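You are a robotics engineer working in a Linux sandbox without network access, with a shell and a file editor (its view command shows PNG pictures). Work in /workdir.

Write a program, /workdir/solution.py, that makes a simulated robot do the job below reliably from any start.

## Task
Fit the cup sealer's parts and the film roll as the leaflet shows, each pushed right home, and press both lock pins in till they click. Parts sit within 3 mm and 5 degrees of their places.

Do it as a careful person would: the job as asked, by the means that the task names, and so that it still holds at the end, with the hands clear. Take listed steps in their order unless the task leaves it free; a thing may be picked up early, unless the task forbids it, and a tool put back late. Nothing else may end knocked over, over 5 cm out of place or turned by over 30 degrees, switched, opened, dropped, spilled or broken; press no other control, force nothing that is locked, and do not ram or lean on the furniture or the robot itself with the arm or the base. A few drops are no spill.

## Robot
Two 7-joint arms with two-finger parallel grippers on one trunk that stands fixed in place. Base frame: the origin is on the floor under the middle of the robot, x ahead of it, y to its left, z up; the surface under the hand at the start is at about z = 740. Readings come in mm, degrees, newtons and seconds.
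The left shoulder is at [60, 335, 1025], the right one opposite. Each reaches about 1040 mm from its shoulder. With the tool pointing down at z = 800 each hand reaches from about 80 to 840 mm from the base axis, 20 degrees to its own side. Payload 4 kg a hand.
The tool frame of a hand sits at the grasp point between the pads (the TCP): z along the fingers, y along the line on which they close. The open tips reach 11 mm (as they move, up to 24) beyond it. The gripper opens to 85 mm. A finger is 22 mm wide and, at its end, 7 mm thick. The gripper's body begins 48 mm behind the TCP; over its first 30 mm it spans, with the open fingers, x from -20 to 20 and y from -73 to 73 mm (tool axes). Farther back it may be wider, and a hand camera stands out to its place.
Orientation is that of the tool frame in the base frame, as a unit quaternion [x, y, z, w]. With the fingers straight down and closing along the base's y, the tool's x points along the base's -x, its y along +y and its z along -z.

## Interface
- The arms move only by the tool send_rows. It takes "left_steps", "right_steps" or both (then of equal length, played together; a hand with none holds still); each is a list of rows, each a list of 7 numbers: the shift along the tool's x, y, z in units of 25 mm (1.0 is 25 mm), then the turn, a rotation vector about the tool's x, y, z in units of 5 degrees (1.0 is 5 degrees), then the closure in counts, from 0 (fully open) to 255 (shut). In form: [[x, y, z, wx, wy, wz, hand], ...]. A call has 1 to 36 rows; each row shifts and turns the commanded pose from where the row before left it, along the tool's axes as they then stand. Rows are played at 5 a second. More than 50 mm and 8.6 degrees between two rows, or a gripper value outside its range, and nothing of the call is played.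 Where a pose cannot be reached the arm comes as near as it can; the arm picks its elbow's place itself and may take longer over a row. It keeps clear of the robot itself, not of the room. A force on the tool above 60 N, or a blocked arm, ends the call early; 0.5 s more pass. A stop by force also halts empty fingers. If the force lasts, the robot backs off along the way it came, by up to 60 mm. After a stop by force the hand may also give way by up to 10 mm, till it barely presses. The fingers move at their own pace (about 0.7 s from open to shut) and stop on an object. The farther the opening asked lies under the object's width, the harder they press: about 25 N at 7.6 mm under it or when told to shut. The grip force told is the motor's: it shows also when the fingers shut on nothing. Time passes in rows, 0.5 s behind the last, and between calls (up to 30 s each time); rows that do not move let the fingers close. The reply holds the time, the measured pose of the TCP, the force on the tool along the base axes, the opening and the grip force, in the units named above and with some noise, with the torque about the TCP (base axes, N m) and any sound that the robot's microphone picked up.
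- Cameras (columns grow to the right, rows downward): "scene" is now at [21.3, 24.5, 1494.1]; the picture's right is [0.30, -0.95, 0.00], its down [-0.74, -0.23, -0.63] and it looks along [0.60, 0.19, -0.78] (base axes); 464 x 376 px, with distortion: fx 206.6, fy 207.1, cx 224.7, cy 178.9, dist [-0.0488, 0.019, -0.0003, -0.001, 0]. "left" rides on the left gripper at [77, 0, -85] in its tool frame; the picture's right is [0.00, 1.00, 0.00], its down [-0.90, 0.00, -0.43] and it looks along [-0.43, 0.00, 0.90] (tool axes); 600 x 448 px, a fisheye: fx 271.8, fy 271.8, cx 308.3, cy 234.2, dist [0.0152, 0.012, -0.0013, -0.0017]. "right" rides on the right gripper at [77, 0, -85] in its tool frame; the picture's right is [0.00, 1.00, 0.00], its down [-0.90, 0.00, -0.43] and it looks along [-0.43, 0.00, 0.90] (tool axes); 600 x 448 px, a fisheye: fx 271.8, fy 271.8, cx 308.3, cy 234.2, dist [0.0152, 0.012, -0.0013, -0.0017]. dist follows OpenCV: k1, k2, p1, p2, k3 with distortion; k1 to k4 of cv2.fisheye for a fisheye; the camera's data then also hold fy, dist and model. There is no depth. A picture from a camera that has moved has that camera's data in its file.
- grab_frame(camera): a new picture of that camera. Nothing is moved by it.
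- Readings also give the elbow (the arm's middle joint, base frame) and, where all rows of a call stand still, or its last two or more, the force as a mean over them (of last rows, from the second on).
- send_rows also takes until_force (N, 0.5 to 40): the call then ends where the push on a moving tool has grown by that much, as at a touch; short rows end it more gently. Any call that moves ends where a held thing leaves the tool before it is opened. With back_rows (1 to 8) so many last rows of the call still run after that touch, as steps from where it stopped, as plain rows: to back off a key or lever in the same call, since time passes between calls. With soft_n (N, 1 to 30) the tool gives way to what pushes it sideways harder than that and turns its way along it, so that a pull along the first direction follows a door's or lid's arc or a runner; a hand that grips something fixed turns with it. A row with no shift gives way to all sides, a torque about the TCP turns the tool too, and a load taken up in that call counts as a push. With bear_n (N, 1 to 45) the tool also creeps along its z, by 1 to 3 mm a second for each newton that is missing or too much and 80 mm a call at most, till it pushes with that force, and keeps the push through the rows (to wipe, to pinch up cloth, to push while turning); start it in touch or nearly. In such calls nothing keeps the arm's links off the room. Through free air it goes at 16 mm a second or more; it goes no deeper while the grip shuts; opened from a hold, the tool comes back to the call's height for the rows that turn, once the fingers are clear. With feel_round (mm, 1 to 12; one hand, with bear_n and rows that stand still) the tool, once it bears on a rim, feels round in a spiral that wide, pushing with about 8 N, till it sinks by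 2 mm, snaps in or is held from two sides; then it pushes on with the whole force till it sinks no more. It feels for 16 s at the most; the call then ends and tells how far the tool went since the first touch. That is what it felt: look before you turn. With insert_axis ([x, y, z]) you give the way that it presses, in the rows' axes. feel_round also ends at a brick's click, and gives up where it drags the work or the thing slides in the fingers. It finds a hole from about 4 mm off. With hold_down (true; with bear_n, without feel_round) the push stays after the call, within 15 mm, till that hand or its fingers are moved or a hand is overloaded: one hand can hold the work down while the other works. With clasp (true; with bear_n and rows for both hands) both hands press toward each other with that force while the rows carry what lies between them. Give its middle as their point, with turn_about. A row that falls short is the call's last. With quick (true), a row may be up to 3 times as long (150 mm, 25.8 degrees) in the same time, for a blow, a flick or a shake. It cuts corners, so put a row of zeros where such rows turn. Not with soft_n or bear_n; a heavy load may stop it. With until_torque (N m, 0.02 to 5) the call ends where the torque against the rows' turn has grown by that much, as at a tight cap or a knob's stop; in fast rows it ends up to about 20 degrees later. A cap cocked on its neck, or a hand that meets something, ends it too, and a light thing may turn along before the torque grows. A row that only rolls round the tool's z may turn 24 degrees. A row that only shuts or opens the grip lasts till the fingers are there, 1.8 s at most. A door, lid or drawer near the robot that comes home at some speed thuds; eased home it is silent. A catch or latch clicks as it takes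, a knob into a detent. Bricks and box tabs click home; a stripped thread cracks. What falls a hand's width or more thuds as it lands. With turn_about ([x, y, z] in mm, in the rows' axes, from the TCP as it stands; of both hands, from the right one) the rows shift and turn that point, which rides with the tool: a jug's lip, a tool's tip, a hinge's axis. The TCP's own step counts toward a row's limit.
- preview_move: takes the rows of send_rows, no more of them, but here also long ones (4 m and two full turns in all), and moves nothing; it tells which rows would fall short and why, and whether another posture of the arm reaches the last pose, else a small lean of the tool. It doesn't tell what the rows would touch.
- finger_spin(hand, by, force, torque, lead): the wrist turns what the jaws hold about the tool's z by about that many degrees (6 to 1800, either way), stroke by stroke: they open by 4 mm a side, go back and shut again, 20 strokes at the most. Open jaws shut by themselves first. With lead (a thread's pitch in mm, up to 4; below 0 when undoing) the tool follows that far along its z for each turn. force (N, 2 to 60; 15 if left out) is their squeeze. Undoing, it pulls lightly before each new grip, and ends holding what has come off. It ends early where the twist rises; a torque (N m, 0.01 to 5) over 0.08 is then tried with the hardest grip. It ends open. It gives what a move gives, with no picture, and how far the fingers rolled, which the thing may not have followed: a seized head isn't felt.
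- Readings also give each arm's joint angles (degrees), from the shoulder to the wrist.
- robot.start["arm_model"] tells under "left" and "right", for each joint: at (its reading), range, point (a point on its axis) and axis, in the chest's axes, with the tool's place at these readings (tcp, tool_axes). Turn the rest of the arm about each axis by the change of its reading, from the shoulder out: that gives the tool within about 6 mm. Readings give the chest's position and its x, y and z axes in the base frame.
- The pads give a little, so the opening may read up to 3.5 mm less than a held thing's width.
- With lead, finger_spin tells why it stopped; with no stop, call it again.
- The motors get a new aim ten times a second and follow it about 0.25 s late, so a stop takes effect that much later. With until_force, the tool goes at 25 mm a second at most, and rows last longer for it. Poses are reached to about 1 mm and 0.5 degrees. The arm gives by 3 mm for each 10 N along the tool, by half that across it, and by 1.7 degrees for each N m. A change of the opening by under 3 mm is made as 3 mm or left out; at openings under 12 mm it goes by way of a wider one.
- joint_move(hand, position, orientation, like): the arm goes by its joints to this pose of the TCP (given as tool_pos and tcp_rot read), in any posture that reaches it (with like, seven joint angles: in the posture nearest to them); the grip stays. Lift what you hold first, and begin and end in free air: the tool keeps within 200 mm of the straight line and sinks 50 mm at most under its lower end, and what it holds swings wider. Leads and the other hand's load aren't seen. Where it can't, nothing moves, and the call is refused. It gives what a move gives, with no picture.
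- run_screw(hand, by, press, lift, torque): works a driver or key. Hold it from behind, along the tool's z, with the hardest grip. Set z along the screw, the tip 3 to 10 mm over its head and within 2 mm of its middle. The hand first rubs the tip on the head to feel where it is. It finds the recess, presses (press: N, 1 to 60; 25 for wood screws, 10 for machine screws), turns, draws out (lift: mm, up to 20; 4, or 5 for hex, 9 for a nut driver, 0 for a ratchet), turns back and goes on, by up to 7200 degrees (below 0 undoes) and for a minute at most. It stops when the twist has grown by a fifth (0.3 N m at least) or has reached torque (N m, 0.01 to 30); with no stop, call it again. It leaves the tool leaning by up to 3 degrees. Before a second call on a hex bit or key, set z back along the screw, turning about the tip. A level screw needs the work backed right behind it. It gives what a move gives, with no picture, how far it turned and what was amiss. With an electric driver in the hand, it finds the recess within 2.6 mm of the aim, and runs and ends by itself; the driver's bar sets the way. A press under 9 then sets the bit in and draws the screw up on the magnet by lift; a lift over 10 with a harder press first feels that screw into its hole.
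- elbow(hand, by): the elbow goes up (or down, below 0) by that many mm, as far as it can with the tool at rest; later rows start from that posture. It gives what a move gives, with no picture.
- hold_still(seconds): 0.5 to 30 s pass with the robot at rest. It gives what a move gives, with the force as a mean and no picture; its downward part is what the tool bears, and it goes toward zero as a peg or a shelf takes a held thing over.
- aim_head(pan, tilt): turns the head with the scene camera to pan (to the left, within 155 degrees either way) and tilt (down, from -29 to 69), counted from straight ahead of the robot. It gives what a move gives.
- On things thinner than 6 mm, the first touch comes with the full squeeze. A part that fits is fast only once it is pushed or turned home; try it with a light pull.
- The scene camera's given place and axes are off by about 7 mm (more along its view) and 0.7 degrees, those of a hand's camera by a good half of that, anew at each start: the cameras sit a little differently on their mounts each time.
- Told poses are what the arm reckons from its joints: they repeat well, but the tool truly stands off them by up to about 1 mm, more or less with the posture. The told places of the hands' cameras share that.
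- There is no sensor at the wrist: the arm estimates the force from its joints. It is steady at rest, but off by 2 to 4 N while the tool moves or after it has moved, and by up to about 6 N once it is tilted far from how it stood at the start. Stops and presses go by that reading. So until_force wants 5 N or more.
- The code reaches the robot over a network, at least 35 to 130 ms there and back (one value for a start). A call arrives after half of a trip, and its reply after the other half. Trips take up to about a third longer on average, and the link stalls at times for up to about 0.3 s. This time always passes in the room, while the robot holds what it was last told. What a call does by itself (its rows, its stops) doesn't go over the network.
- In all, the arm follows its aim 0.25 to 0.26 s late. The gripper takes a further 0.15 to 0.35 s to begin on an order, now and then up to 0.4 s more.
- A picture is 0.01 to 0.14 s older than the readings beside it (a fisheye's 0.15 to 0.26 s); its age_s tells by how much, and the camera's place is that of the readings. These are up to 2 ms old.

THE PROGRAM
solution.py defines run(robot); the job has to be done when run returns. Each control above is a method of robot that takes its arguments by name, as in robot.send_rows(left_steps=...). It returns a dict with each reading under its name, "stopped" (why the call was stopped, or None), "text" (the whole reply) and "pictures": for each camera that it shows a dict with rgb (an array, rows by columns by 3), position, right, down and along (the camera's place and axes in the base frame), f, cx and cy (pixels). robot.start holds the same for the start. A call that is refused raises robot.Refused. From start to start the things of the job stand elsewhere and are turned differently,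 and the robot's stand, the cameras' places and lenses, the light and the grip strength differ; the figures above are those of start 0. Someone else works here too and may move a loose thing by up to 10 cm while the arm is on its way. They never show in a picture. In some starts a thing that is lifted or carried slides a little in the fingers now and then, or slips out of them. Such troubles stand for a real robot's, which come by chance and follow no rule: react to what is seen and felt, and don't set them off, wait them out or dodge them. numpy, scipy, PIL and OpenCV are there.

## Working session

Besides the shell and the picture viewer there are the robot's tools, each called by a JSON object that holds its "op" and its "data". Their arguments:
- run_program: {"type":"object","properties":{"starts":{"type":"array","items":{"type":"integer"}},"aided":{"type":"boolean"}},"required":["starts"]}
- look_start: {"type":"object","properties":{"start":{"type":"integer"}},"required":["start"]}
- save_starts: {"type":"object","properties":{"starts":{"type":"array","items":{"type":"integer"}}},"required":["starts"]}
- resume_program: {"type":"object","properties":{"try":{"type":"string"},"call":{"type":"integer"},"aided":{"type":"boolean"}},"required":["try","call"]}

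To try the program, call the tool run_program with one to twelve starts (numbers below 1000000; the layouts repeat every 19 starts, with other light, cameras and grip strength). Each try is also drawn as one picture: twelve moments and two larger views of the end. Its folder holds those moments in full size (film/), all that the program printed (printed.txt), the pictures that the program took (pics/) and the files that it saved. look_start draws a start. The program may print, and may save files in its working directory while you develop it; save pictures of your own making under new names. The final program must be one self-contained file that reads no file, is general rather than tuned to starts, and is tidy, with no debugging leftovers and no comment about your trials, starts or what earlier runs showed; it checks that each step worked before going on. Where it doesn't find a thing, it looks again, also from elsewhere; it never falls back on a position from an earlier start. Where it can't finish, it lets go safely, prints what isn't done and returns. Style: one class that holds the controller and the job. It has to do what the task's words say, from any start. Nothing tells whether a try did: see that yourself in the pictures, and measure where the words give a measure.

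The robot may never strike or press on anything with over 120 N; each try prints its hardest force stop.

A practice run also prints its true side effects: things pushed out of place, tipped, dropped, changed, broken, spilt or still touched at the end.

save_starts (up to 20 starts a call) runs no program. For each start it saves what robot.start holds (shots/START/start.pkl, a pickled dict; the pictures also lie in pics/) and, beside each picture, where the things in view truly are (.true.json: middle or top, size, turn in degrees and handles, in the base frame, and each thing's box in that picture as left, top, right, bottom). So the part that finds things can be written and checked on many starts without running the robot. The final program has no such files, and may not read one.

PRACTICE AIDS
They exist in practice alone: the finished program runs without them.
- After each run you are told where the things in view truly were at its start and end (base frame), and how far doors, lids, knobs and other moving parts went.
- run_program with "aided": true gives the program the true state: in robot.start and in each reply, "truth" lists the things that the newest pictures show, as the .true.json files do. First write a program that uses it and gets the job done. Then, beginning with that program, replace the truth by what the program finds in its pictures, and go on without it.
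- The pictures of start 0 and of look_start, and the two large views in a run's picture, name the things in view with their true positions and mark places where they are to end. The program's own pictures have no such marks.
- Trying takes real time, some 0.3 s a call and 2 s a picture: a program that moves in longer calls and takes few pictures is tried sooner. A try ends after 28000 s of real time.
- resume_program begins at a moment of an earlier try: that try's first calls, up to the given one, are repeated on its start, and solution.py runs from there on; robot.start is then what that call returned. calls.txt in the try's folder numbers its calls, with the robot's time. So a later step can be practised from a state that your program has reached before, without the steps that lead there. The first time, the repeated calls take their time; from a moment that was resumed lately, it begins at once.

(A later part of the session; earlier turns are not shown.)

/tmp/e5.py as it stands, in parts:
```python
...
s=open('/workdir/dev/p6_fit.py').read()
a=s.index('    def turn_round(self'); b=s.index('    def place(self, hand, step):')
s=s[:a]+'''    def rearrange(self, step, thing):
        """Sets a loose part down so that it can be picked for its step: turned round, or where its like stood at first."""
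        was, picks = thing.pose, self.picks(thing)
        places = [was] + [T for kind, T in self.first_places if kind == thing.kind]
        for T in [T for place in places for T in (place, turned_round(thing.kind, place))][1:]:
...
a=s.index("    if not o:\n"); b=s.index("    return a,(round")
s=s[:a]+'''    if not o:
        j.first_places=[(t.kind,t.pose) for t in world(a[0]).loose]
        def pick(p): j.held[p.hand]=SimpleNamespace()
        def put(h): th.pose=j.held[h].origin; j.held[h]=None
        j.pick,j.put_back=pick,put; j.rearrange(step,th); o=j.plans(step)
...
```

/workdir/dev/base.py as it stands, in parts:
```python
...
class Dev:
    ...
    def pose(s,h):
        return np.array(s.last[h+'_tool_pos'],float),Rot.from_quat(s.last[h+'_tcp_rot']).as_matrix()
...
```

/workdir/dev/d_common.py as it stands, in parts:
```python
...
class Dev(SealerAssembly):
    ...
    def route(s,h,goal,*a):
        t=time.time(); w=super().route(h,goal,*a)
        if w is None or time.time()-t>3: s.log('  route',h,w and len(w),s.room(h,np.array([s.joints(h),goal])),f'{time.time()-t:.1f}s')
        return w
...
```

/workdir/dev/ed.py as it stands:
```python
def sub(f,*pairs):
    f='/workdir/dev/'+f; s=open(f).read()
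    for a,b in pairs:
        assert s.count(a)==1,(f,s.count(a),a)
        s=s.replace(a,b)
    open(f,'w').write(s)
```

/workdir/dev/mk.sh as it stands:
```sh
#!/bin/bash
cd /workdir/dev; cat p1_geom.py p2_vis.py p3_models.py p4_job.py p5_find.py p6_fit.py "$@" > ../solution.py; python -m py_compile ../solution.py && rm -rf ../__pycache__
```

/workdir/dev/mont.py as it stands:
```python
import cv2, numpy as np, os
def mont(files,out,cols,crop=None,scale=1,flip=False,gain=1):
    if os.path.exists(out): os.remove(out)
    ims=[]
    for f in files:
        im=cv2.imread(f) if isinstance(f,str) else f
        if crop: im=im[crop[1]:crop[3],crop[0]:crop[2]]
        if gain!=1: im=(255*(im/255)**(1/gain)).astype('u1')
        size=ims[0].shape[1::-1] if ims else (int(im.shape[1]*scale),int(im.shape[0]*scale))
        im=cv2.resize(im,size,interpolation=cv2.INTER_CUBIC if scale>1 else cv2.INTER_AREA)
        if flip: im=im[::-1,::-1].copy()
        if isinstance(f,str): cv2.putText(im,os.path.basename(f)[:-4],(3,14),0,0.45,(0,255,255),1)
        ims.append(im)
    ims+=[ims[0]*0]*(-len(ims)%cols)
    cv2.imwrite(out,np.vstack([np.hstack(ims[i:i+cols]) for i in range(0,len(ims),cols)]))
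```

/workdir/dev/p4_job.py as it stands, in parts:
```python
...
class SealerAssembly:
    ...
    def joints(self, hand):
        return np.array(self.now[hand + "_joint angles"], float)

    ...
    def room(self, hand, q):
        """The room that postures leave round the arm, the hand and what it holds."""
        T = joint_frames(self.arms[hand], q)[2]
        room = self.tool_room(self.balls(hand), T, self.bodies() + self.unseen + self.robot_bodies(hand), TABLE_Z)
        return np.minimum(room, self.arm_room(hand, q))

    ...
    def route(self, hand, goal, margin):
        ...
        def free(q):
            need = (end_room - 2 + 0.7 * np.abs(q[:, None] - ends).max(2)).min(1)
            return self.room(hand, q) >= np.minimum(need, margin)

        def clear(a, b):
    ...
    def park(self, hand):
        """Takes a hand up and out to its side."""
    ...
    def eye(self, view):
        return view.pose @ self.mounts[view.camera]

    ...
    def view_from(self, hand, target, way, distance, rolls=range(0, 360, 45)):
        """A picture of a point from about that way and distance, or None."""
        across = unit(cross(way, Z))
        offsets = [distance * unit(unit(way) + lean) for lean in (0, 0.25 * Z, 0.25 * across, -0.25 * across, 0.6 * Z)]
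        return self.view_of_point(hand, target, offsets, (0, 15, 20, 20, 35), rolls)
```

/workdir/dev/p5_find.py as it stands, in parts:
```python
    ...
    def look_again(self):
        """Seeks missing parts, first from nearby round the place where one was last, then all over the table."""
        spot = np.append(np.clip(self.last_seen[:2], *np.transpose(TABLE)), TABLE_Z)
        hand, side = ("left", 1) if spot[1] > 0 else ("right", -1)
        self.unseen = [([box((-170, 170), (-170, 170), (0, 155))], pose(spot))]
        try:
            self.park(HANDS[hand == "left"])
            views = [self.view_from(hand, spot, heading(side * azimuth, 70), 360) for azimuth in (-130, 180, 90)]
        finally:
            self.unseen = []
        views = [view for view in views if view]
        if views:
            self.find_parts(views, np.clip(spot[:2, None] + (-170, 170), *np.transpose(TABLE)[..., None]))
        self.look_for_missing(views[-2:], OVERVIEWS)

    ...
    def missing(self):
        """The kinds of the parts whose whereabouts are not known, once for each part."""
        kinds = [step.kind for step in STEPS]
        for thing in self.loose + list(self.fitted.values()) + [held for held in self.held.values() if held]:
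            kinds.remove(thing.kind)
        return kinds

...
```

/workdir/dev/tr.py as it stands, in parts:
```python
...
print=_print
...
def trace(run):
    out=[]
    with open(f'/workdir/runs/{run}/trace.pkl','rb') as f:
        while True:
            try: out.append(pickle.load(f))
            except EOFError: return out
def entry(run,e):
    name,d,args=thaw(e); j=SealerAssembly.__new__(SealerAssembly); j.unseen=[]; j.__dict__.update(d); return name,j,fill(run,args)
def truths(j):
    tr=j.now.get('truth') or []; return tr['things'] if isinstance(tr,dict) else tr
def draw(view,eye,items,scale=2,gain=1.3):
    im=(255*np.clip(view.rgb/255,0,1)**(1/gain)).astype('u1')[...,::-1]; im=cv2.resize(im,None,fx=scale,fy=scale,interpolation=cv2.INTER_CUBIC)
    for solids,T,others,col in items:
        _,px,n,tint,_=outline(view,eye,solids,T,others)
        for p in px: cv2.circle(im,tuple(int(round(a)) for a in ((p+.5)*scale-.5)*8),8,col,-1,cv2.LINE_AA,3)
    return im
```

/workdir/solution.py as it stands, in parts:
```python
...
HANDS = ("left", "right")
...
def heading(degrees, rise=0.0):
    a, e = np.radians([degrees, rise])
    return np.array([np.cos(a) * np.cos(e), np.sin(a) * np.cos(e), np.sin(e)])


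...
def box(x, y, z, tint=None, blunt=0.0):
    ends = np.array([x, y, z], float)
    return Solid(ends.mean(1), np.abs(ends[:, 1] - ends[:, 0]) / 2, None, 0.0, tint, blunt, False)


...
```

{"op": "run_program", "data": {"starts": [100,102,103,105,59,120,121,123], "aided": true}}

```text
start 100: the program ran to its end; ended at 1337 s after 661 calls; force stops 0; side effects: none; picture: runs/019_start100/film.png
truly, at the start (base frame, mm): cup sealer middle [478.0, 54.0, 938.0], turned -88.0 degrees; drip pan middle [348.0, -193.0, 755.0], turned -90.0 degrees; cup ring middle [411.0, -313.0, 757.0], turned -90.0 degrees; guide roller middle [516.0, -170.0, 813.0], turned -90.0 degrees; guide roller middle [516.0, -235.0, 813.0], turned -90.0 degrees; inner reel disc middle [501.0, 430.0, 783.0], turned -90.0 degrees; sealing film roll middle [416.0, 310.0, 811.0], turned -90.0 degrees; outer reel disc middle [331.0, 430.0, 767.0], turned -90.0 degrees; take-up spool middle [618.0, -253.0, 816.0], turned -26.0 degrees; lock pin middle [351.0, 236.0, 762.0], turned 118.0 degrees; lock pin middle [254.0, 220.0, 762.0], turned 154.0 degrees; right sealer tray middle [416.0, -255.0, 758.0], turned -90.0 degrees
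truly, at the end (base frame, mm): cup sealer middle [465.0, 63.0, 938.0], turned -93.0 degrees; drip pan middle [376.0, 67.0, 765.0], turned -93.0 degrees; cup ring middle [394.0, 67.0, 879.0], turned -42.0 degrees; guide roller middle [527.0, 142.0, 895.0], turned -93.0 degrees; guide roller middle [496.0, -250.0, 755.0], turned -113.0 degrees; inner reel disc middle [501.0, 430.0, 783.0], turned -90.0 degrees; sealing film roll middle [416.0, 310.0, 811.0], turned -90.0 degrees; outer reel disc middle [331.0, 430.0, 767.0], turned -90.0 degrees; take-up spool middle [618.0, -253.0, 816.0], turned -26.0 degrees; lock pin middle [254.0, 220.0, 762.0], turned 154.0 degrees
drip pan: dropped on purpose
drip pan: the sealer may have been shifted
cup ring: dropped on purpose
left guide roller: dropped on purpose
left guide roller: the roller slipped out of the right hand
right guide roller: no hand finds a way to pick it and fit it
right guide roller: dropped on purpose
Not done: right guide roller, inner reel disc, film roll, outer reel disc, take-up spool, left lock pin, right lock pin

start 102: the program ran to its end; ended at 850 s after 408 calls; force stops 0; side effects: none; picture: runs/019_start102/film.png
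truly, at the start (base frame, mm): cup sealer middle [481.0, 49.0, 938.0], turned -93.0 degrees; drip pan middle [348.0, -193.0, 755.0], turned -90.0 degrees; cup ring middle [411.0, -313.0, 757.0], turned -90.0 degrees; guide roller middle [516.0, -170.0, 813.0], turned -90.0 degrees; guide roller middle [516.0, -235.0, 813.0], turned -90.0 degrees; inner reel disc middle [501.0, 430.0, 783.0], turned -90.0 degrees; sealing film roll middle [416.0, 310.0, 811.0], turned -90.0 degrees; outer reel disc middle [309.0, 448.0, 767.0], turned 173.0 degrees; take-up spool middle [542.0, -427.0, 816.0], turned 166.0 degrees; lock pin middle [249.0, 258.0, 762.0], turned -152.0 degrees; lock pin middle [246.0, 186.0, 762.0], turned -18.0 degrees; right sealer tray middle [416.0, -255.0, 758.0], turned -90.0 degrees; left sealer tray middle [416.0, 375.0, 751.0], turned -90.0 degrees
truly, at the end (base frame, mm): cup sealer middle [700.0, 72.0, 880.0], turned -139.0 degrees; drip pan middle [346.0, -192.0, 755.0], turned -90.0 degrees; cup ring middle [411.0, -313.0, 757.0], turned -90.0 degrees; guide roller middle [516.0, -170.0, 813.0], turned -90.0 degrees; guide roller middle [516.0, -235.0, 813.0], turned -90.0 degrees; inner reel disc middle [510.0, 439.0, 783.0], turned -87.0 degrees; sealing film roll middle [436.0, 361.0, 811.0], turned -78.0 degrees; outer reel disc middle [309.0, 448.0, 767.0], turned 173.0 degrees; take-up spool middle [542.0, -427.0, 816.0], turned 166.0 degrees; lock pin middle [249.0, 258.0, 762.0], turned -152.0 degrees; lock pin middle [246.0, 186.0, 762.0], turned -18.0 degrees
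drip pan: the pan slipped out of the left hand
drip pan: the sealer may have been shifted
drip pan: the sealer is not to be seen
Not done: drip pan, cup ring, left guide roller, right guide roller, inner reel disc, film roll, outer reel disc, take-up spool, left lock pin, right lock pin

start 103: the program ran to its end; ended at 1978 s after 1133 calls; force stops 0; side effects: none; picture: runs/019_start103/film.png
truly, at the start (base frame, mm): cup sealer middle [474.0, -4.0, 938.0], turned -91.0 degrees; drip pan middle [354.0, -245.0, 755.0], turned 93.0 degrees; cup ring middle [400.0, -378.0, 757.0], turned 87.0 degrees; guide roller middle [516.0, -220.0, 813.0], turned -90.0 degrees; guide roller middle [516.0, -285.0, 813.0], turned -90.0 degrees; inner reel disc middle [501.0, 380.0, 783.0], turned -90.0 degrees; sealing film roll middle [416.0, 260.0, 811.0], turned -90.0 degrees; outer reel disc middle [319.0, 416.0, 767.0], turned 83.0 degrees; take-up spool middle [521.0, -375.0, 822.0], turned -90.0 degrees; lock pin middle [273.0, 305.0, 768.0], turned -30.0 degrees; lock pin middle [280.0, 35.0, 762.0], turned -175.0 degrees; right sealer tray middle [416.0, -305.0, 758.0], turned -90.0 degrees
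truly, at the end (base frame, mm): cup sealer middle [383.0, -323.0, 877.0], turned -41.0 degrees; drip pan middle [330.0, -168.0, 754.0], turned 65.0 degrees; cup ring middle [246.0, -354.0, 759.0], turned -87.0 degrees; guide roller middle [450.0, -313.0, 800.0], turned -134.0 degrees; guide roller middle [419.0, -291.0, 960.0], turned -178.0 degrees; inner reel disc middle [380.0, -363.0, 1001.0], turned -94.0 degrees; sealing film roll middle [323.0, -334.0, 985.0], turned 58.0 degrees; outer reel disc middle [319.0, 415.0, 767.0], turned 85.0 degrees; take-up spool middle [253.0, -570.0, 762.0], turned -99.0 degrees; lock pin middle [273.0, 305.0, 768.0], turned -30.0 degrees; lock pin middle [280.0, 35.0, 762.0], turned -175.0 degrees
drip pan: dropped on purpose
cup ring: the ring is no longer where it was seen
cup ring: dropped on purpose
left guide roller: dropped on purpose
right guide roller: dropped on purpose
inner reel disc: dropped on purpose
film roll: dropped on purpose
outer reel disc: dropped on purpose
outer reel disc: the sealer may have been shifted
outer reel disc: the sealer is not to be seen
Not done: outer reel disc, take-up spool, left lock pin, right lock pin

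start 105: the program ran to its end; ended at 2345 s after 1110 calls; force stops 0; side effects: none; picture: runs/019_start105/film.png
truly, at the start (base frame, mm): cup sealer middle [490.0, 50.0, 938.0], turned -91.0 degrees; drip pan middle [348.0, -193.0, 755.0], turned -90.0 degrees; cup ring middle [411.0, -313.0, 757.0], turned -90.0 degrees; guide roller middle [516.0, -170.0, 813.0], turned -90.0 degrees; guide roller middle [516.0, -235.0, 813.0], turned -90.0 degrees; inner reel disc middle [493.0, 435.0, 783.0], turned -92.0 degrees; sealing film roll middle [403.0, 318.0, 811.0], turned -92.0 degrees; outer reel disc middle [323.0, 442.0, 767.0], turned -92.0 degrees; take-up spool middle [521.0, -325.0, 822.0], turned -90.0 degrees; lock pin middle [261.0, 350.0, 768.0], turned 116.0 degrees; lock pin middle [330.0, 283.0, 768.0], turned 98.0 degrees; right sealer tray middle [416.0, -255.0, 758.0], turned -90.0 degrees
truly, at the end (base frame, mm): cup sealer middle [527.0, 338.0, 922.0], turned -63.0 degrees; drip pan middle [423.0, 177.0, 888.0], turned -63.0 degrees; cup ring middle [451.0, -11.0, 751.0], turned -169.0 degrees; guide roller middle [516.0, -170.0, 813.0], turned -91.0 degrees; guide roller middle [516.0, -235.0, 813.0], turned -90.0 degrees; inner reel disc middle [475.0, 440.0, 783.0], turned -93.0 degrees; sealing film roll middle [396.0, 372.0, 811.0], turned -86.0 degrees; outer reel disc middle [321.0, 445.0, 767.0], turned -90.0 degrees; take-up spool middle [521.0, -325.0, 822.0], turned -90.0 degrees; lock pin middle [261.0, 350.0, 768.0], turned 116.0 degrees; lock pin middle [330.0, 284.0, 768.0], turned 98.0 degrees
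drip pan: dropped on purpose
drip pan: the sealer may have been shifted
drip pan: the left hand finds no way to the place of the drip pan
drip pan: the pan slipped out of the right hand
cup ring: dropped on purpose
cup ring: the ring slipped out of the right hand
cup ring: no hand finds a way to pick it and fit it
Not done: cup ring, left guide roller, right guide roller, inner reel disc, film roll, outer reel disc, take-up spool, left lock pin, right lock pin

start 59: the program ran to its end; ended at 901 s after 379 calls; force stops 0; side effects: none; picture: runs/019_start59/film.png
truly, at the start (base frame, mm): cup sealer middle [582.0, 89.0, 938.0], turned -90.0 degrees; drip pan middle [448.0, -143.0, 755.0], turned -90.0 degrees; cup ring middle [511.0, -263.0, 757.0], turned -90.0 degrees; guide roller middle [616.0, -120.0, 813.0], turned -90.0 degrees; guide roller middle [616.0, -185.0, 813.0], turned -90.0 degrees; inner reel disc middle [601.0, 480.0, 783.0], turned -90.0 degrees; sealing film roll middle [516.0, 360.0, 811.0], turned -90.0 degrees; outer reel disc middle [431.0, 480.0, 767.0], turned -90.0 degrees; take-up spool middle [621.0, -275.0, 822.0], turned -90.0 degrees; lock pin middle [350.0, 391.0, 762.0], turned 16.0 degrees; lock pin middle [397.0, 372.0, 768.0], turned 14.0 degrees; right sealer tray middle [516.0, -205.0, 758.0], turned -90.0 degrees
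truly, at the end (base frame, mm): cup sealer middle [675.0, 84.0, 880.0], turned -179.0 degrees; drip pan middle [497.0, -140.0, 755.0], turned -90.0 degrees; cup ring middle [511.0, -263.0, 757.0], turned -90.0 degrees; guide roller middle [616.0, -120.0, 813.0], turned -90.0 degrees; guide roller middle [616.0, -185.0, 813.0], turned -90.0 degrees; inner reel disc middle [613.0, 495.0, 786.0], turned -94.0 degrees; sealing film roll middle [535.0, 426.0, 811.0], turned -78.0 degrees; outer reel disc middle [431.0, 480.0, 767.0], turned -90.0 degrees; take-up spool middle [621.0, -275.0, 822.0], turned -90.0 degrees; lock pin middle [350.0, 391.0, 762.0], turned 16.0 degrees; lock pin middle [397.0, 372.0, 768.0], turned 14.0 degrees
drip pan: the pan is no longer where it was seen
drip pan: the sealer may have been shifted
drip pan: the sealer is not to be seen
Not done: drip pan, cup ring, left guide roller, right guide roller, inner reel disc, film roll, outer reel disc, take-up spool, left lock pin, right lock pin

start 120: the program ran to its end; ended at 1064 s after 706 calls; force stops 0; side effects: none; picture: runs/019_start120/film.png
truly, at the start (base frame, mm): cup sealer middle [683.0, 108.0, 938.0], turned -89.0 degrees; drip pan middle [498.0, -143.0, 755.0], turned -90.0 degrees; cup ring middle [561.0, -263.0, 757.0], turned -90.0 degrees; guide roller middle [666.0, -120.0, 813.0], turned -90.0 degrees; guide roller middle [666.0, -185.0, 813.0], turned -90.0 degrees; inner reel disc middle [642.0, 484.0, 783.0], turned -88.0 degrees; sealing film roll middle [561.0, 361.0, 811.0], turned -88.0 degrees; outer reel disc middle [440.0, 515.0, 767.0], turned -117.0 degrees; take-up spool middle [614.0, -390.0, 816.0], turned -172.0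 degrees; lock pin middle [486.0, 352.0, 768.0], turned 18.0 degrees; lock pin middle [416.0, 313.0, 768.0], turned -55.0 degrees; right sealer tray middle [566.0, -205.0, 758.0], turned -90.0 degrees
truly, at the end (base frame, mm): cup sealer middle [683.0, 108.0, 938.0], turned -89.0 degrees; drip pan middle [593.0, 106.0, 765.0], turned -89.0 degrees; cup ring middle [610.0, 107.0, 879.0], turned -120.0 degrees; guide roller middle [738.0, 191.0, 895.0], turned 91.0 degrees; guide roller middle [742.0, 27.0, 895.0], turned -89.0 degrees; inner reel disc middle [762.0, 228.0, 979.0], turned 91.0 degrees; sealing film roll middle [729.0, 227.0, 978.0], turned -89.0 degrees; outer reel disc middle [669.0, 226.0, 979.0], turned -89.0 degrees; take-up spool middle [727.0, -9.0, 979.0], turned -89.0 degrees; lock pin middle [640.0, 225.0, 989.0], turned 79.0 degrees; lock pin middle [645.0, -11.0, 989.0], turned -119.0 degrees; sponge middle [50.0, -718.0, 911.0]
truly, parts that move: dish soap pump slides from 0 (shut) to 15 (open) mm: -0 at the start, -0 to -0 on the way, -0 at the end
   REFUSED joint_move it found no way there; nothing moved
All parts are fitted.

start 121: the program ran to its end; ended at 1351 s after 868 calls; force stops 0; side effects: none; picture: runs/019_start121/film.png
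truly, at the start (base frame, mm): cup sealer middle [481.0, 49.0, 938.0], turned -93.0 degrees; drip pan middle [348.0, -193.0, 755.0], turned -90.0 degrees; cup ring middle [411.0, -313.0, 757.0], turned -90.0 degrees; guide roller middle [516.0, -170.0, 813.0], turned -90.0 degrees; guide roller middle [516.0, -235.0, 813.0], turned -90.0 degrees; inner reel disc middle [501.0, 430.0, 783.0], turned -90.0 degrees; sealing film roll middle [416.0, 310.0, 811.0], turned -90.0 degrees; outer reel disc middle [309.0, 448.0, 767.0], turned 173.0 degrees; take-up spool middle [542.0, -427.0, 816.0], turned 166.0 degrees; lock pin middle [249.0, 258.0, 762.0], turned -152.0 degrees; lock pin middle [246.0, 186.0, 762.0], turned -18.0 degrees
truly, at the end (base frame, mm): cup sealer middle [480.0, 50.0, 938.0], turned -94.0 degrees; drip pan middle [391.0, 56.0, 765.0], turned -94.0 degrees; cup ring middle [408.0, 55.0, 879.0], turned -105.0 degrees; guide roller middle [543.0, 128.0, 895.0], turned 86.0 degrees; guide roller middle [532.0, -35.0, 895.0], turned -94.0 degrees; inner reel disc middle [569.0, 162.0, 979.0], turned 86.0 degrees; sealing film roll middle [537.0, 165.0, 979.0], turned 86.0 degrees; outer reel disc middle [476.0, 169.0, 979.0], turned 86.0 degrees; take-up spool middle [515.0, -70.0, 979.0], turned 86.0 degrees; lock pin middle [433.0, -65.0, 989.0], turned 165.0 degrees; lock pin middle [448.0, 170.0, 989.0], turned 97.0 degrees
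right guide roller: the left hand finds no way to the place of the right guide roller
right guide roller: the roller slipped out of the left hand
inner reel disc: the inner disc slipped out of the left hand
film roll: the left hand finds no way to the place of the film roll
All parts are fitted.

start 123: the program ran to its end; ended at 1263 s after 818 calls; force stops 0; side effects: none; picture: runs/019_start123/film.png
truly, at the start (base frame, mm): cup sealer middle [547.0, 100.0, 938.0], turned -10.0 degrees; drip pan middle [348.0, -143.0, 755.0], turned -90.0 degrees; cup ring middle [411.0, -263.0, 757.0], turned -90.0 degrees; guide roller middle [516.0, -120.0, 813.0], turned -90.0 degrees; guide roller middle [516.0, -185.0, 813.0], turned -90.0 degrees; inner reel disc middle [496.0, 480.0, 783.0], turned -94.0 degrees; sealing film roll middle [403.0, 366.0, 811.0], turned -94.0 degrees; outer reel disc middle [327.0, 492.0, 767.0], turned -94.0 degrees; take-up spool middle [521.0, -275.0, 822.0], turned -90.0 degrees; lock pin middle [278.0, 406.0, 768.0], turned 31.0 degrees; lock pin middle [307.0, 142.0, 762.0], turned -172.0 degrees
truly, at the end (base frame, mm): cup sealer middle [547.0, 101.0, 938.0], turned -10.0 degrees; drip pan middle [532.0, 13.0, 765.0], turned -10.0 degrees; cup ring middle [536.0, 30.0, 879.0], turned -20.0 degrees; guide roller middle [638.0, 144.0, 895.0], turned -10.0 degrees; guide roller middle [476.0, 171.0, 895.0], turned -10.0 degrees; inner reel disc middle [445.0, 201.0, 979.0], turned -10.0 degrees; sealing film roll middle [439.0, 169.0, 978.0], turned -9.0 degrees; outer reel disc middle [429.0, 109.0, 979.0], turned -10.0 degrees; take-up spool middle [671.0, 123.0, 979.0], turned -10.0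 degrees; lock pin middle [425.0, 81.0, 989.0], turned -89.0 degrees; lock pin middle [657.0, 42.0, 989.0], turned -30.0 degrees
   REFUSED joint_move it found no way there; nothing moved
film roll: it is not right home
outer reel disc: the outer disc is no longer where it was seen
All parts are fitted.
```

```bash
cd /workdir/runs; for s in 59 102; do echo == $s; grep -A34 "PLAN drip" 019_start$s/log.txt | grep -v "^--" | cut -c1-200 | grep -v "  track" | head -32; done
```

```text
== 59
[50 124s] PLAN drip pan left cost 90 tilt 25 w 40 cam up n=6 0.7s
drip pan: the pan is no longer where it was seen
[78 201s] found pan [ 497 -139  746] 0.90 missing [] 6s leaflet [array([722.31, 477.52,   0.25])]
[78 201s] PLAN drip pan right cost 71 tilt 25 w 40 cam up n=7 0.8s
[100 233s]   grip right 40.0 39.8
[106 239s]   held 0.87 true-est [-0.7  0.  -0. ] -0
[106 239s]   FAKE SLIDE [0.  0.  1.6]
[110 247s]   held 0.60 true-est [ 0.8  0.1 -0.5] 2
[110 247s]   sealer [-0.1  0.1  0.  -0. ] 0.02/228
drip pan: the sealer may have been shifted
drip pan: the sealer is not to be seen
drip pan: the sealer is not to be seen
drip pan: the sealer is not to be seen
drip pan: the sealer is not to be seen
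drip pan: the sealer is not to be seen
drip pan: the sealer is not to be seen
drip pan: the sealer is not to be seen
drip pan: the sealer is not to be seen
drip pan: the sealer is not to be seen
drip pan: the sealer is not to be seen
[363 841s] FAILED drip pan
[363 841s]   PUT BACK
[369 877s]   held 0.63 true-est [ 0.3  0.3 -0.5] 1
[372 888s]     send r 45.6mm {'until_f': 6} F [-0.8  0.2  1. ] at [ 228.5 -149.4   34. ] o 40.0 STOP row 22 (right hand): the force on the tool changed 
[373 889s]     send r 7.4mm {'until_f': 6} F [-0.8 -0.7  1.8] at [ 228.1 -150.2   33.9] o 40.0 STOP row 5 (right hand): the force on the tool changed  
Not done: drip pan, cup ring, left guide roller, right guide roller, inner reel disc, film roll, outer reel disc, take-up spool, left lock pin, right lock pin
== 102
[46 107s] PLAN drip pan left cost 88 tilt 25 w 40 cam up n=4 0.6s
[70 167s]   grip left 40.0 39.8
[73 170s]     send l 30.0mm {} F [-1.   0.8 -2.2] at [ 252.8 -182.1   64.2] o 29.2 STOP row 4 (left hand): the held thing left the tool; t 
drip pan: the pan slipped out of the left hand
[89 198s] found pan [ 346 -193  746] 0.86 missing [] 6s leaflet [array([614.09, 449.3 ,  -0.34])]
[89 198s] PLAN drip pan left cost 84 tilt 18 w 40 cam up n=10 1.1s
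[114 238s]   grip left 40.0 40.0
[117 240s]     send l 40.0mm {} F [-1.5  1.5 -1.7] at [ 251.3 -182.    70.2] o 6.5 STOP row 5 (left hand): the held thing left the tool; t 
drip pan: the pan slipped out of the left hand
[132 264s] found pan [ 345 -193  746] 0.83 missing [] 5s leaflet [array([614.09, 449.3 ,  -0.34])]
[132 264s] PLAN drip pan left cost 88 tilt 25 w 40 cam up n=4 0.5s
[158 304s]   grip left 40.0 39.9
[164 309s]   held 0.77 true-est [0.1 0.6 0.2] -0
[167 314s]   held 0.79 true-est [-0.6  0.3 -0.6] -0
[167 314s]   sealer [ 0.  0. -0. -0.] 0.02/189
drip pan: the sealer may have been shifted
drip pan: the sealer is not to be seen
drip pan: the sealer is not to be seen
drip pan: the sealer is not to be seen
drip pan: the sealer is not to be seen
drip pan: the sealer is not to be seen
drip pan: the sealer is not to be seen
drip pan: the sealer is not to be seen
drip pan: the sealer is not to be seen
drip pan: the sealer is not to be seen
[391 790s] FAILED drip pan
[391 790s]   PUT BACK
[398 823s]   held [  1.8   3.3 -19.2  -0. ]0.91 true-est [-0.5  0.1 -0. ] 1
[401 835s]     send l 44.4mm {'until_f': 6} F [-0.6  0.4  1.6] at [ 251.7 -191.5   33.1] o 40.0 STOP row 23 (left hand): the force on the tool changed  
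[402 837s]     send l 6.7mm {'until_f': 6} F [-1.4  0.1 -0.5] at [ 252.  -191.3   33.2] o 40.0 STOP row 7 (left hand): the force on the tool changed b 
Not done: drip pan, cup ring, left guide roller, right guide roller, inner reel disc, film roll, outer reel disc, take-up spool, left lock pin, right lock pin
```

```bash
cd /workdir/runs/019_start59; sed -n '52,112p' calls.txt | cut -c1-130 | grep -v -E "hold_still" | awk '{printf "%s | ", substr($0,1,60)} END{print ""}' | cut -c1-2500; ls pics/*.png | sed -n '12,30p' | tr '\n' ' '; cd /workdir/dev; python -c "
from mont import mont; import glob
f=sorted(glob.glob('/workdir/runs/019_start59/pics/*.png'))[11:23]; mont(f,'/tmp/a.png',4,scale=.65,gain=1.2)"
```

```text
52 158.2 s joint_move | 53 160.7 s joint_move | 54 163.2 s joint_move | 55 165.4 s joint_move | 56 167.7 s joint_move | 57 170.1 s joint_move | 59 171.4 s grab_frame | 60 174.4 s send_rows | 62 175.6 s grab_frame | 63 177.7 s send_rows | 64 178.5 s send_rows | 65 181.7 s joint_move | 66 184.2 s joint_move | 67 186.6 s joint_move | 68 188.6 s joint_move | 69 190.4 s joint_move | 71 191.7 s grab_frame | 72 193.6 s joint_move | 74 194.9 s grab_frame | 75 197.9 s joint_move | 76 200.2 s joint_move | 78 201.5 s grab_frame | 79 209.5 s send_rows | 80 211.5 s joint_move | 81 213.6 s joint_move | 83 214.8 s grab_frame | 84 217.8 s send_rows | 85 218.7 s send_rows | 86 219.5 s send_rows | 87 220.3 s send_rows | 89 221.5 s grab_frame | 90 223.7 s send_rows | 91 224.5 s send_rows | 92 225.3 s send_rows | 93 226.1 s send_rows | 95 227.4 s grab_frame | 96 229.0 s send_rows | 97 229.8 s send_rows | 98 230.7 s send_rows | 99 231.5 s send_rows | 100 233.4 s send_rows | 102 234.7 s grab_frame | 103 236.4 s send_rows | 104 237.8 s send_rows | 106 239.1 s grab_frame | 107 243.2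 s joint_move | 108 246.0 s joint_move | 110 247.2 s grab_frame | 111 248.5 s send_rows | 112 251.2 s joint_move | 
pics/076_left.png pics/080_left.png pics/090_right.png pics/094_right.png pics/098_right.png pics/104_right.png pics/111_right.png pics/117_right.png pics/125_right.png pics/129_right.png pics/134_right.png pics/149_left.png pics/159_right.png pics/167_left.png pics/173_right.png pics/181_left.png pics/187_right.png pics/194_left.png pics/200_right.png 
```

View /tmp/a.png

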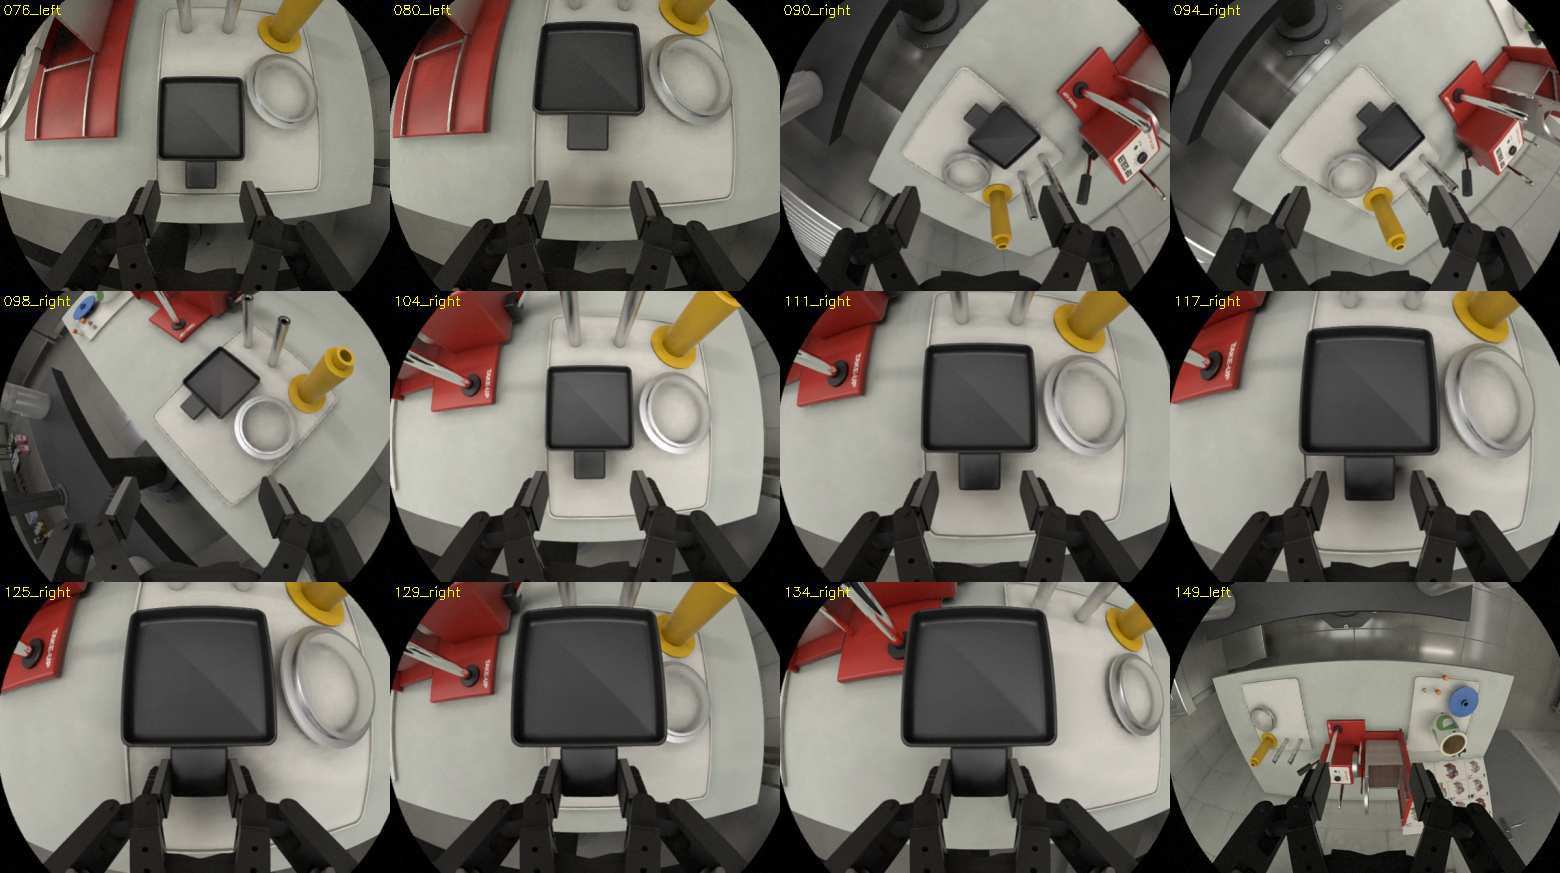

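```bash
cd /workdir/dev
cat > /tmp/e6.py <<'E'
from ed import sub
sub('p5_find.py',
('''        self.unseen = [([box((-170, 170), (-170, 170), (0, 155))], pose(spot))]
        try:
            self.park(HANDS[hand == "left"])
            views = [self.view_from(hand, spot, heading(side * azimuth, 70), 360) for azimuth in (-130, 180, 90)]
        finally:
            self.unseen = []
''','''        self.park(HANDS[hand == "left"])
        views = [self.view_from(hand, spot, heading(side * azimuth, 70), 360) for azimuth in (-130, 180, 90)]
'''))
sub('p4_job.py',
('''            need = (end_room - 2 + 0.7 * np.abs(q[:, None] - ends).max(2)).min(1)
            return self.room(hand, q) >= np.minimum(need, margin)
''','''            """Less than the margin will do only near an end that has less."""
            away = np.abs(q[:, None] - ends).max(2)
            need = np.maximum(end_room, np.minimum(end_room, 0) * np.maximum(1 - away / 8, 0)) - 2 + 0.7 * away
            return self.room(hand, q) >= np.minimum(need.min(1), margin)
'''))
sub('d_common.py',("        if w is None or time.time()-t>3: s.log","        if w is None or time.time()-t>5 or s.room(h,np.array([s.joints(h),goal])).min()<3: s.log"))
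E
PYTHONPATH=. python /tmp/e6.py; cd ../runs; grep -A200 "DROPPED left guide" 019_start100/log.txt | grep -v -E "send|sealer|mounts|SAVED|enter|slid |REFUSED" | sed -e 's/leaflet.*//' | cut -c1-150 | head -48
```

```text
[326 563s]   DROPPED left guide roller True
[328 566s]   grip right 0.0 29.8
left guide roller: dropped on purpose
[340 584s] found  missing ['roller'] 17s 
[354 623s] found  missing ['roller'] 73s 
[366 672s] found roller [ 930 -401  752] LYING 0.69 missing [] 109s 
[366 672s] PLAN left guide roller right cost 90 tilt 30 w 17.7 cam dn n=5 1.5s
[371 709s]   track roller [-0.4 -0.2  1.7] at [ 515.7 -169.5  746.1] 0.69 0.80 0.81 [82] err [ 0.3 -0.6 -0.6] -0
[377 715s]   track roller [-0.2  0.1  0.1] at [ 515.5 -169.3  746.2] 0.81 0.79 0.84 [82 98] err [ 0.5 -0.7 -0.7] -0
[383 722s]   track roller [-0.2  0.   0. ] at [ 515.3 -169.3  746.2] 0.84 0.73 0.84 [ 82  98 117] err [ 0.6 -0.6 -0.7] -0
[388 726s]   grip right 17.9 41.5
left guide roller: the roller slipped out of the right hand
[402 744s] found roller [ 515 -169  746] 0.91 missing [] 1s 
[402 744s] PLAN left guide roller right cost 74 tilt 30 w 17.7 cam dn n=5 1.4s
[410 762s]   track roller [ 0.8 -0.1 -0.2] at [ 516.1 -169.4  746. ] 0.30 0.72 0.81 [91] err [-0.1 -0.6 -0.5] -0
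[416 769s]   track roller [0. 0. 0.] at [ 516.1 -169.4  746. ] 0.81 0.74 0.78 [ 91 113] err [-0.1 -0.6 -0.5] -0
[422 774s]   track roller [-0.1 -0.   0.1] at [ 516.  -169.4  746.1] 0.78 0.76 0.81 [ 91 113 126] err [-0.  -0.6 -0.6] -0
[424 777s]   grip right 17.9 42.0
[430 782s]   held 0.84 true-est [ 0.6  0.5 -0. ] -0
[436 793s]   held 0.89 true-est [0.3 0.4 0.1] 0
[442 798s]   held 0.80 true-est [0.8 0.1 0.2] -0
[457 825s]   PUSH left guide roller
[469 840s]   pushed True
[469 840s] DONE left guide roller
[469 840s]   REARRANGE
right guide roller: no hand finds a way to pick it and fit it
[479 859s] found  missing ['roller'] 4s 
[491 884s] found roller [ 559 -278  752] LYING 0.57 missing [] 75s 
[491 884s] PLAN right guide roller right cost 201 tilt 90 w 17.7 cam dn n=4 0.5s
[504 934s]   track roller [0.3 1.4 2.1] at [ 559.5 -276.4  754.4] 0.46 0.85 0.62 [74 76 82] err [ 0.6 -1.1  0.7] -0
[510 940s]   track roller [-0.1 -0.1  0.2] at [ 559.4 -276.5  754.6] 0.50 0.82 0.83 [ 76  76  82 112] err [ 0.6 -1.1  0.6] -0
[516 946s]   track roller [-0.  -0.1  0.3] at [ 559.4 -276.6  754.9] 0.51 0.82 0.84 [ 76  76  82 112 142] err [ 0.6 -1.   0.4] -0
[521 951s]   grip right 17.9 42.1
[526 956s]   DROPPED right guide roller False
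[528 958s]   grip right 0.0 33.6
right guide roller: dropped on purpose
[541 978s] found  missing ['roller'] 16s 
[553 1014s] found roller [930  24 752] LYING 0.60 missing [] 91s 
[553 1014s]   REARRANGE
right guide roller: no hand finds a way to pick it and fit it
[563 1057s] found  missing ['roller'] 6s 
[575 1085s] found roller [575 362 752] LYING 0.64 missing [] 75s 
[575 1085s]   REARRANGE
right guide roller: no hand finds a way to pick it and fit it
[586 1131s] found roller [580 362 752] LYING 0.65 missing [] 11s 
[586 1131s]   REARRANGE
right guide roller: no hand finds a way to pick it and fit it
[598 1164s] found roller [580 360 751] LYING 0.66 missing [] 12s 
```

```bash
cd /workdir/runs; grep -A200 "PLAN right guide" 019_start121/log.txt | grep -v -E "sealer|mounts|SAVED|enter|REFUSED|  track|grip|until_f" | sed -e 's/leaflet.*//' | cut -c1-150 | head -64; grep -h EASED 019_*/log.txt | cut -c1-100 | head -30
```

```text
[229 384s] PLAN right guide roller left cost 78 tilt 30 w 17.7 cam dn n=4 1.8s
[265 433s]   held 0.62 true-est [-0.6  0.2 -0.2] -0
[283 470s]   ACROSS dist 260 along y 0.90 23s
[283 470s]   held [ 3.2  7.2 22.1  0. ]0.53 [  0.1  -0.6 -20.2  -0. ]0.67 true-est [-1.6  2.9  0.4] -3
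right guide roller: the left hand finds no way to the place of the right guide roller
right guide roller: the left hand finds no way to the place of the right guide roller
[284 472s]   PUT BACK
[290 487s]     join l 0.0mm {} F [-0.3  0.2 -0.3] at [389.3 -97.  279.4] o 0.0 STOP ft hand): the held thing left the tool; the comman {'heard': 'thud
right guide roller: the roller slipped out of the left hand
[310 526s] found roller [ 272 -361  751] LYING 0.55 missing [] 17s 
[310 526s] PLAN right guide roller right cost 184 tilt 90 w 17.7 cam up n=4 0.9s
[354 602s]   ACROSS dist 260 along y 0.74 18s
[354 602s]   held [ -0.2   0.8 -11.3   0. ]0.76 [-0.3 -1.6 -3.5 -0. ]0.61 true-est [ 0.2 -0.1 -1.5] -7
[358 610s]   held 0.66 true-est [-0.3  0.3 -0.2] 0
[364 615s]   held 0.67 true-est [-0.4 -0.5 -0.4] -0
[374 633s]   slid right guide roller short 0 left 1.1 felt True
[379 641s]   PUSH right guide roller
[395 668s]   slid right guide roller short 0 left 0.0 felt True
[396 669s]   pushed True
[396 669s] DONE right guide roller
[396 669s] PLAN inner reel disc left cost 75 tilt 45 w 4 cam dn n=4 1.5s
[430 719s]     send l 57.7mm {} F [-1.5  0.  -0.5] at [-423.8   -6.4  173.2] o 0.0 STOP row 4 (left hand): the held thing left the tool; t 
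inner reel disc: the inner disc slipped out of the left hand
[444 742s] found inner disc [501 444 748] 0.94 missing [] 2s 
[444 742s] PLAN inner reel disc left cost 55 tilt 45 w 4 cam dn n=4 1.3s
[473 777s]   held 0.90 true-est [-0.2 -0.1  0.5] 1
[478 786s]   held [-3.   2.6 -2.8  0. ]0.90 true-est [-0.2 -0.3  0. ] -0
[482 790s]   held 0.88 true-est [0.1 0.5 0.1] 0
[485 793s]   held 0.92 true-est [-0.1 -0.4 -0.5] -0
[492 810s]   slid inner reel disc short 0 left 0.7 felt True
[495 816s]   PUSH inner reel disc
[508 836s]   slid inner reel disc short 0 left 0.5 felt True
[509 839s]   pushed True
[509 839s] DONE inner reel disc
[509 839s] PLAN film roll left cost 137 tilt 35 w 13.2 cam dn n=8 4.4s
[535 871s]   held 0.58 true-est [0.4 0.1 0.3] 1
[541 884s]   held [-0.7  1.3 -4.6 -1. ]0.85 true-est [-0.  -0.3  0.5] 0
film roll: the left hand finds no way to the place of the film roll
film roll: the left hand finds no way to the place of the film roll
[542 885s]   PUT BACK
[549 898s]   held 0.72 true-est [ 0.1 -0.7 -0.2] -0
[556 913s] PLAN film roll left cost 130 tilt 35 w 13.2 cam dn n=8 7.8s
[583 945s]   held 0.65 true-est [-0.  -0.5 -0.1] -0
[583 945s]   route left 3 [40. 33.] 3.1s
[590 958s]   held 0.73 true-est [-0.   0.4 -0.2] -1
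[596 964s]   held 0.72 true-est [-0.3  0.3 -0.1] -1
[604 980s]   slid film roll short 25 left 24.4 felt False
[608 987s]   PUSH film roll
[619 1003s]   slid film roll short 0 left 0.7 felt True
[620 1005s]   pushed True
[620 1005s] DONE film roll
[620 1005s] PLAN outer reel disc left cost 61 tilt 30 w 26 cam dn n=8 2.6s
[651 1043s]   held 0.85 true-est [-0.6 -0.  -0.1] -0
[656 1053s]   held 0.85 true-est [-0.2  0.3  0.4] 0
[662 1058s]   held 0.87 true-est [-0.6  0.5 -0.4] 0
[670 1070s]   slid outer reel disc short 0 left 1.0 felt True
[673 1075s]   PUSH outer reel disc
[684 1090s]   slid outer reel disc short 0 left 0.6 felt True
[685 1092s]   pushed True
[685 1092s] DONE outer reel disc
[685 1092s] PLAN take-up spool left cost 38 tilt 60 w 44 cam dn n=16 2.4s
[714 1132s]   held 0.78 true-est [ 0.3 -0.  -0.2] -0
[718 1140s]   held 0.86 true-est [ 0.9  0.5 -0.3] 0
[724 1146s]   held 0.83 true-est [-0.4  0.5 -0.3] 0
[411 656s]   EASED [ 4.2 -1.   1. ] -> [ 4.3 -1.3  1.1]
[653 1016s]   EASED [ 0.4 -2.8 -2.4] -> [ 0.8 -1.2  0.4]
[440 681s]   EASED [-3.1 -1.   5.1] -> [-3.3 -1.2  4.7]
[733 1161s]   EASED [-3.8  1.7  4.9] -> [-3.1  0.6  2.9]
[737 1168s]   EASED [-3.7  2.1  4.2] -> [-3.6  2.   3.7]
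[224 392s]   EASED [ 0.8  1.8 -2.3] -> [ 0.   2.3 -2.4]
[367 600s]   EASED [1.5 4.3 0.9] -> [1.9 3.8 1.2]
[370 604s]   EASED [ 5.3  3.2 -1.5] -> [ 2.1  3.1 -0.3]
[374 611s]   EASED [2.8 4.6 0.7] -> [0.8 3.6 3.1]
[377 614s]   EASED [ 0.6  5.3 -0.1] -> [0.9 4.5 1.1]
[380 618s]   EASED [2.7 5.3 0. ] -> [3.3 4.  1.9]
[457 738s]   EASED [-0.4  1.3 -2.3] -> [ 1.   0.7 -0.6]
[501 800s]   EASED [ -3.2 -10.6   0.6] -> [-1.8 -5.7  0.5]
[511 816s]   EASED [-4.  -4.4  1.1] -> [-2.9 -2.3 -0.4]
[515 820s]   EASED [-3.9 -9.1  3.9] -> [-2.5 -4.2  3.6]
[529 838s]   EASED [-0.2 -4.5  0. ] -> [-0.1 -3.  -0.6]
[682 1063s]   EASED [-0.4 -1.2 -2.3] -> [-0.4 -1.  -1.9]
```

```bash
cd /workdir/dev; cat > /tmp/lr.py <<'E'
exec(open('/workdir/dev/tr.py').read())
ims=[]; data=[]
for run in ('019_start100','019_start121'):
    for e in trace(run):
        if e[0]!='find_parts': continue
        _,j,a=entry(run,e)
        if 'roller' not in j.missing() or len(j.missing())>2: continue
        tt=[t for t in truths(j) if t['name']=='guide roller' and t['tilt']>45]
        print(run,j.robot,len(a[0]),'near' if len(a)>1 else 'all',[(t['centre'],t['yaw'],t['tilt']) for t in tt])
        if len(a)>1 and j.robot in(340,479,541,310):
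            for v in a[0]: ims.append(draw(v,j.eye(v),[],1,1.1))
mont(ims,'/tmp/a.png',3,scale=.85)
E
OMP_NUM_THREADS=1 python /tmp/lr.py
```

```text
019_start100 340 3 near [([498.0, -251.0, 755.0], -113.0, 90)]
019_start100 354 4 all [([498.0, -251.0, 755.0], -113.0, 90)]
019_start100 366 6 all [([498.0, -251.0, 755.0], -113.0, 90)]
019_start100 402 3 near [([498.0, -251.0, 755.0], -113.0, 90)]
019_start100 479 2 near [([527.0, 142.0, 895.0], -93.0, 90), ([498.0, -251.0, 755.0], -113.0, 90)]
019_start100 491 4 all [([527.0, 142.0, 895.0], -93.0, 90), ([498.0, -251.0, 755.0], -113.0, 90)]
019_start100 541 3 near [([527.0, 142.0, 895.0], -93.0, 90), ([496.0, -250.0, 755.0], -113.0, 90)]
019_start100 553 4 all [([527.0, 142.0, 895.0], -93.0, 90), ([496.0, -250.0, 755.0], -113.0, 90)]
019_start100 563 3 near [([527.0, 142.0, 895.0], -93.0, 90), ([496.0, -250.0, 755.0], -113.0, 90)]
019_start100 575 4 all [([527.0, 142.0, 895.0], -93.0, 90), ([496.0, -250.0, 755.0], -113.0, 90)]
019_start100 586 3 near [([527.0, 142.0, 895.0], -93.0, 90), ([496.0, -250.0, 755.0], -113.0, 90)]
019_start100 598 3 near [([527.0, 142.0, 895.0], -93.0, 90), ([496.0, -250.0, 755.0], -113.0, 90)]
019_start100 610 3 near [([527.0, 142.0, 895.0], -93.0, 90), ([496.0, -250.0, 755.0], -113.0, 90)]
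019_start100 621 3 near [([527.0, 142.0, 895.0], -93.0, 90), ([496.0, -250.0, 755.0], -113.0, 90)]
019_start100 628 2 near [([527.0, 142.0, 895.0], -93.0, 90), ([496.0, -250.0, 755.0], -113.0, 90)]
019_start100 638 3 near [([527.0, 142.0, 895.0], -93.0, 90), ([496.0, -250.0, 755.0], -113.0, 90)]
019_start100 649 3 near [([527.0, 142.0, 895.0], -93.0, 90), ([496.0, -250.0, 755.0], -113.0, 90)]
019_start100 660 3 near [([527.0, 142.0, 895.0], -93.0, 90), ([496.0, -250.0, 755.0], -113.0, 90)]
019_start121 310 3 near [([543.0, 128.0, 895.0], 86.0, 90), ([315.0, -414.0, 754.0], -151.0, 85)]
```

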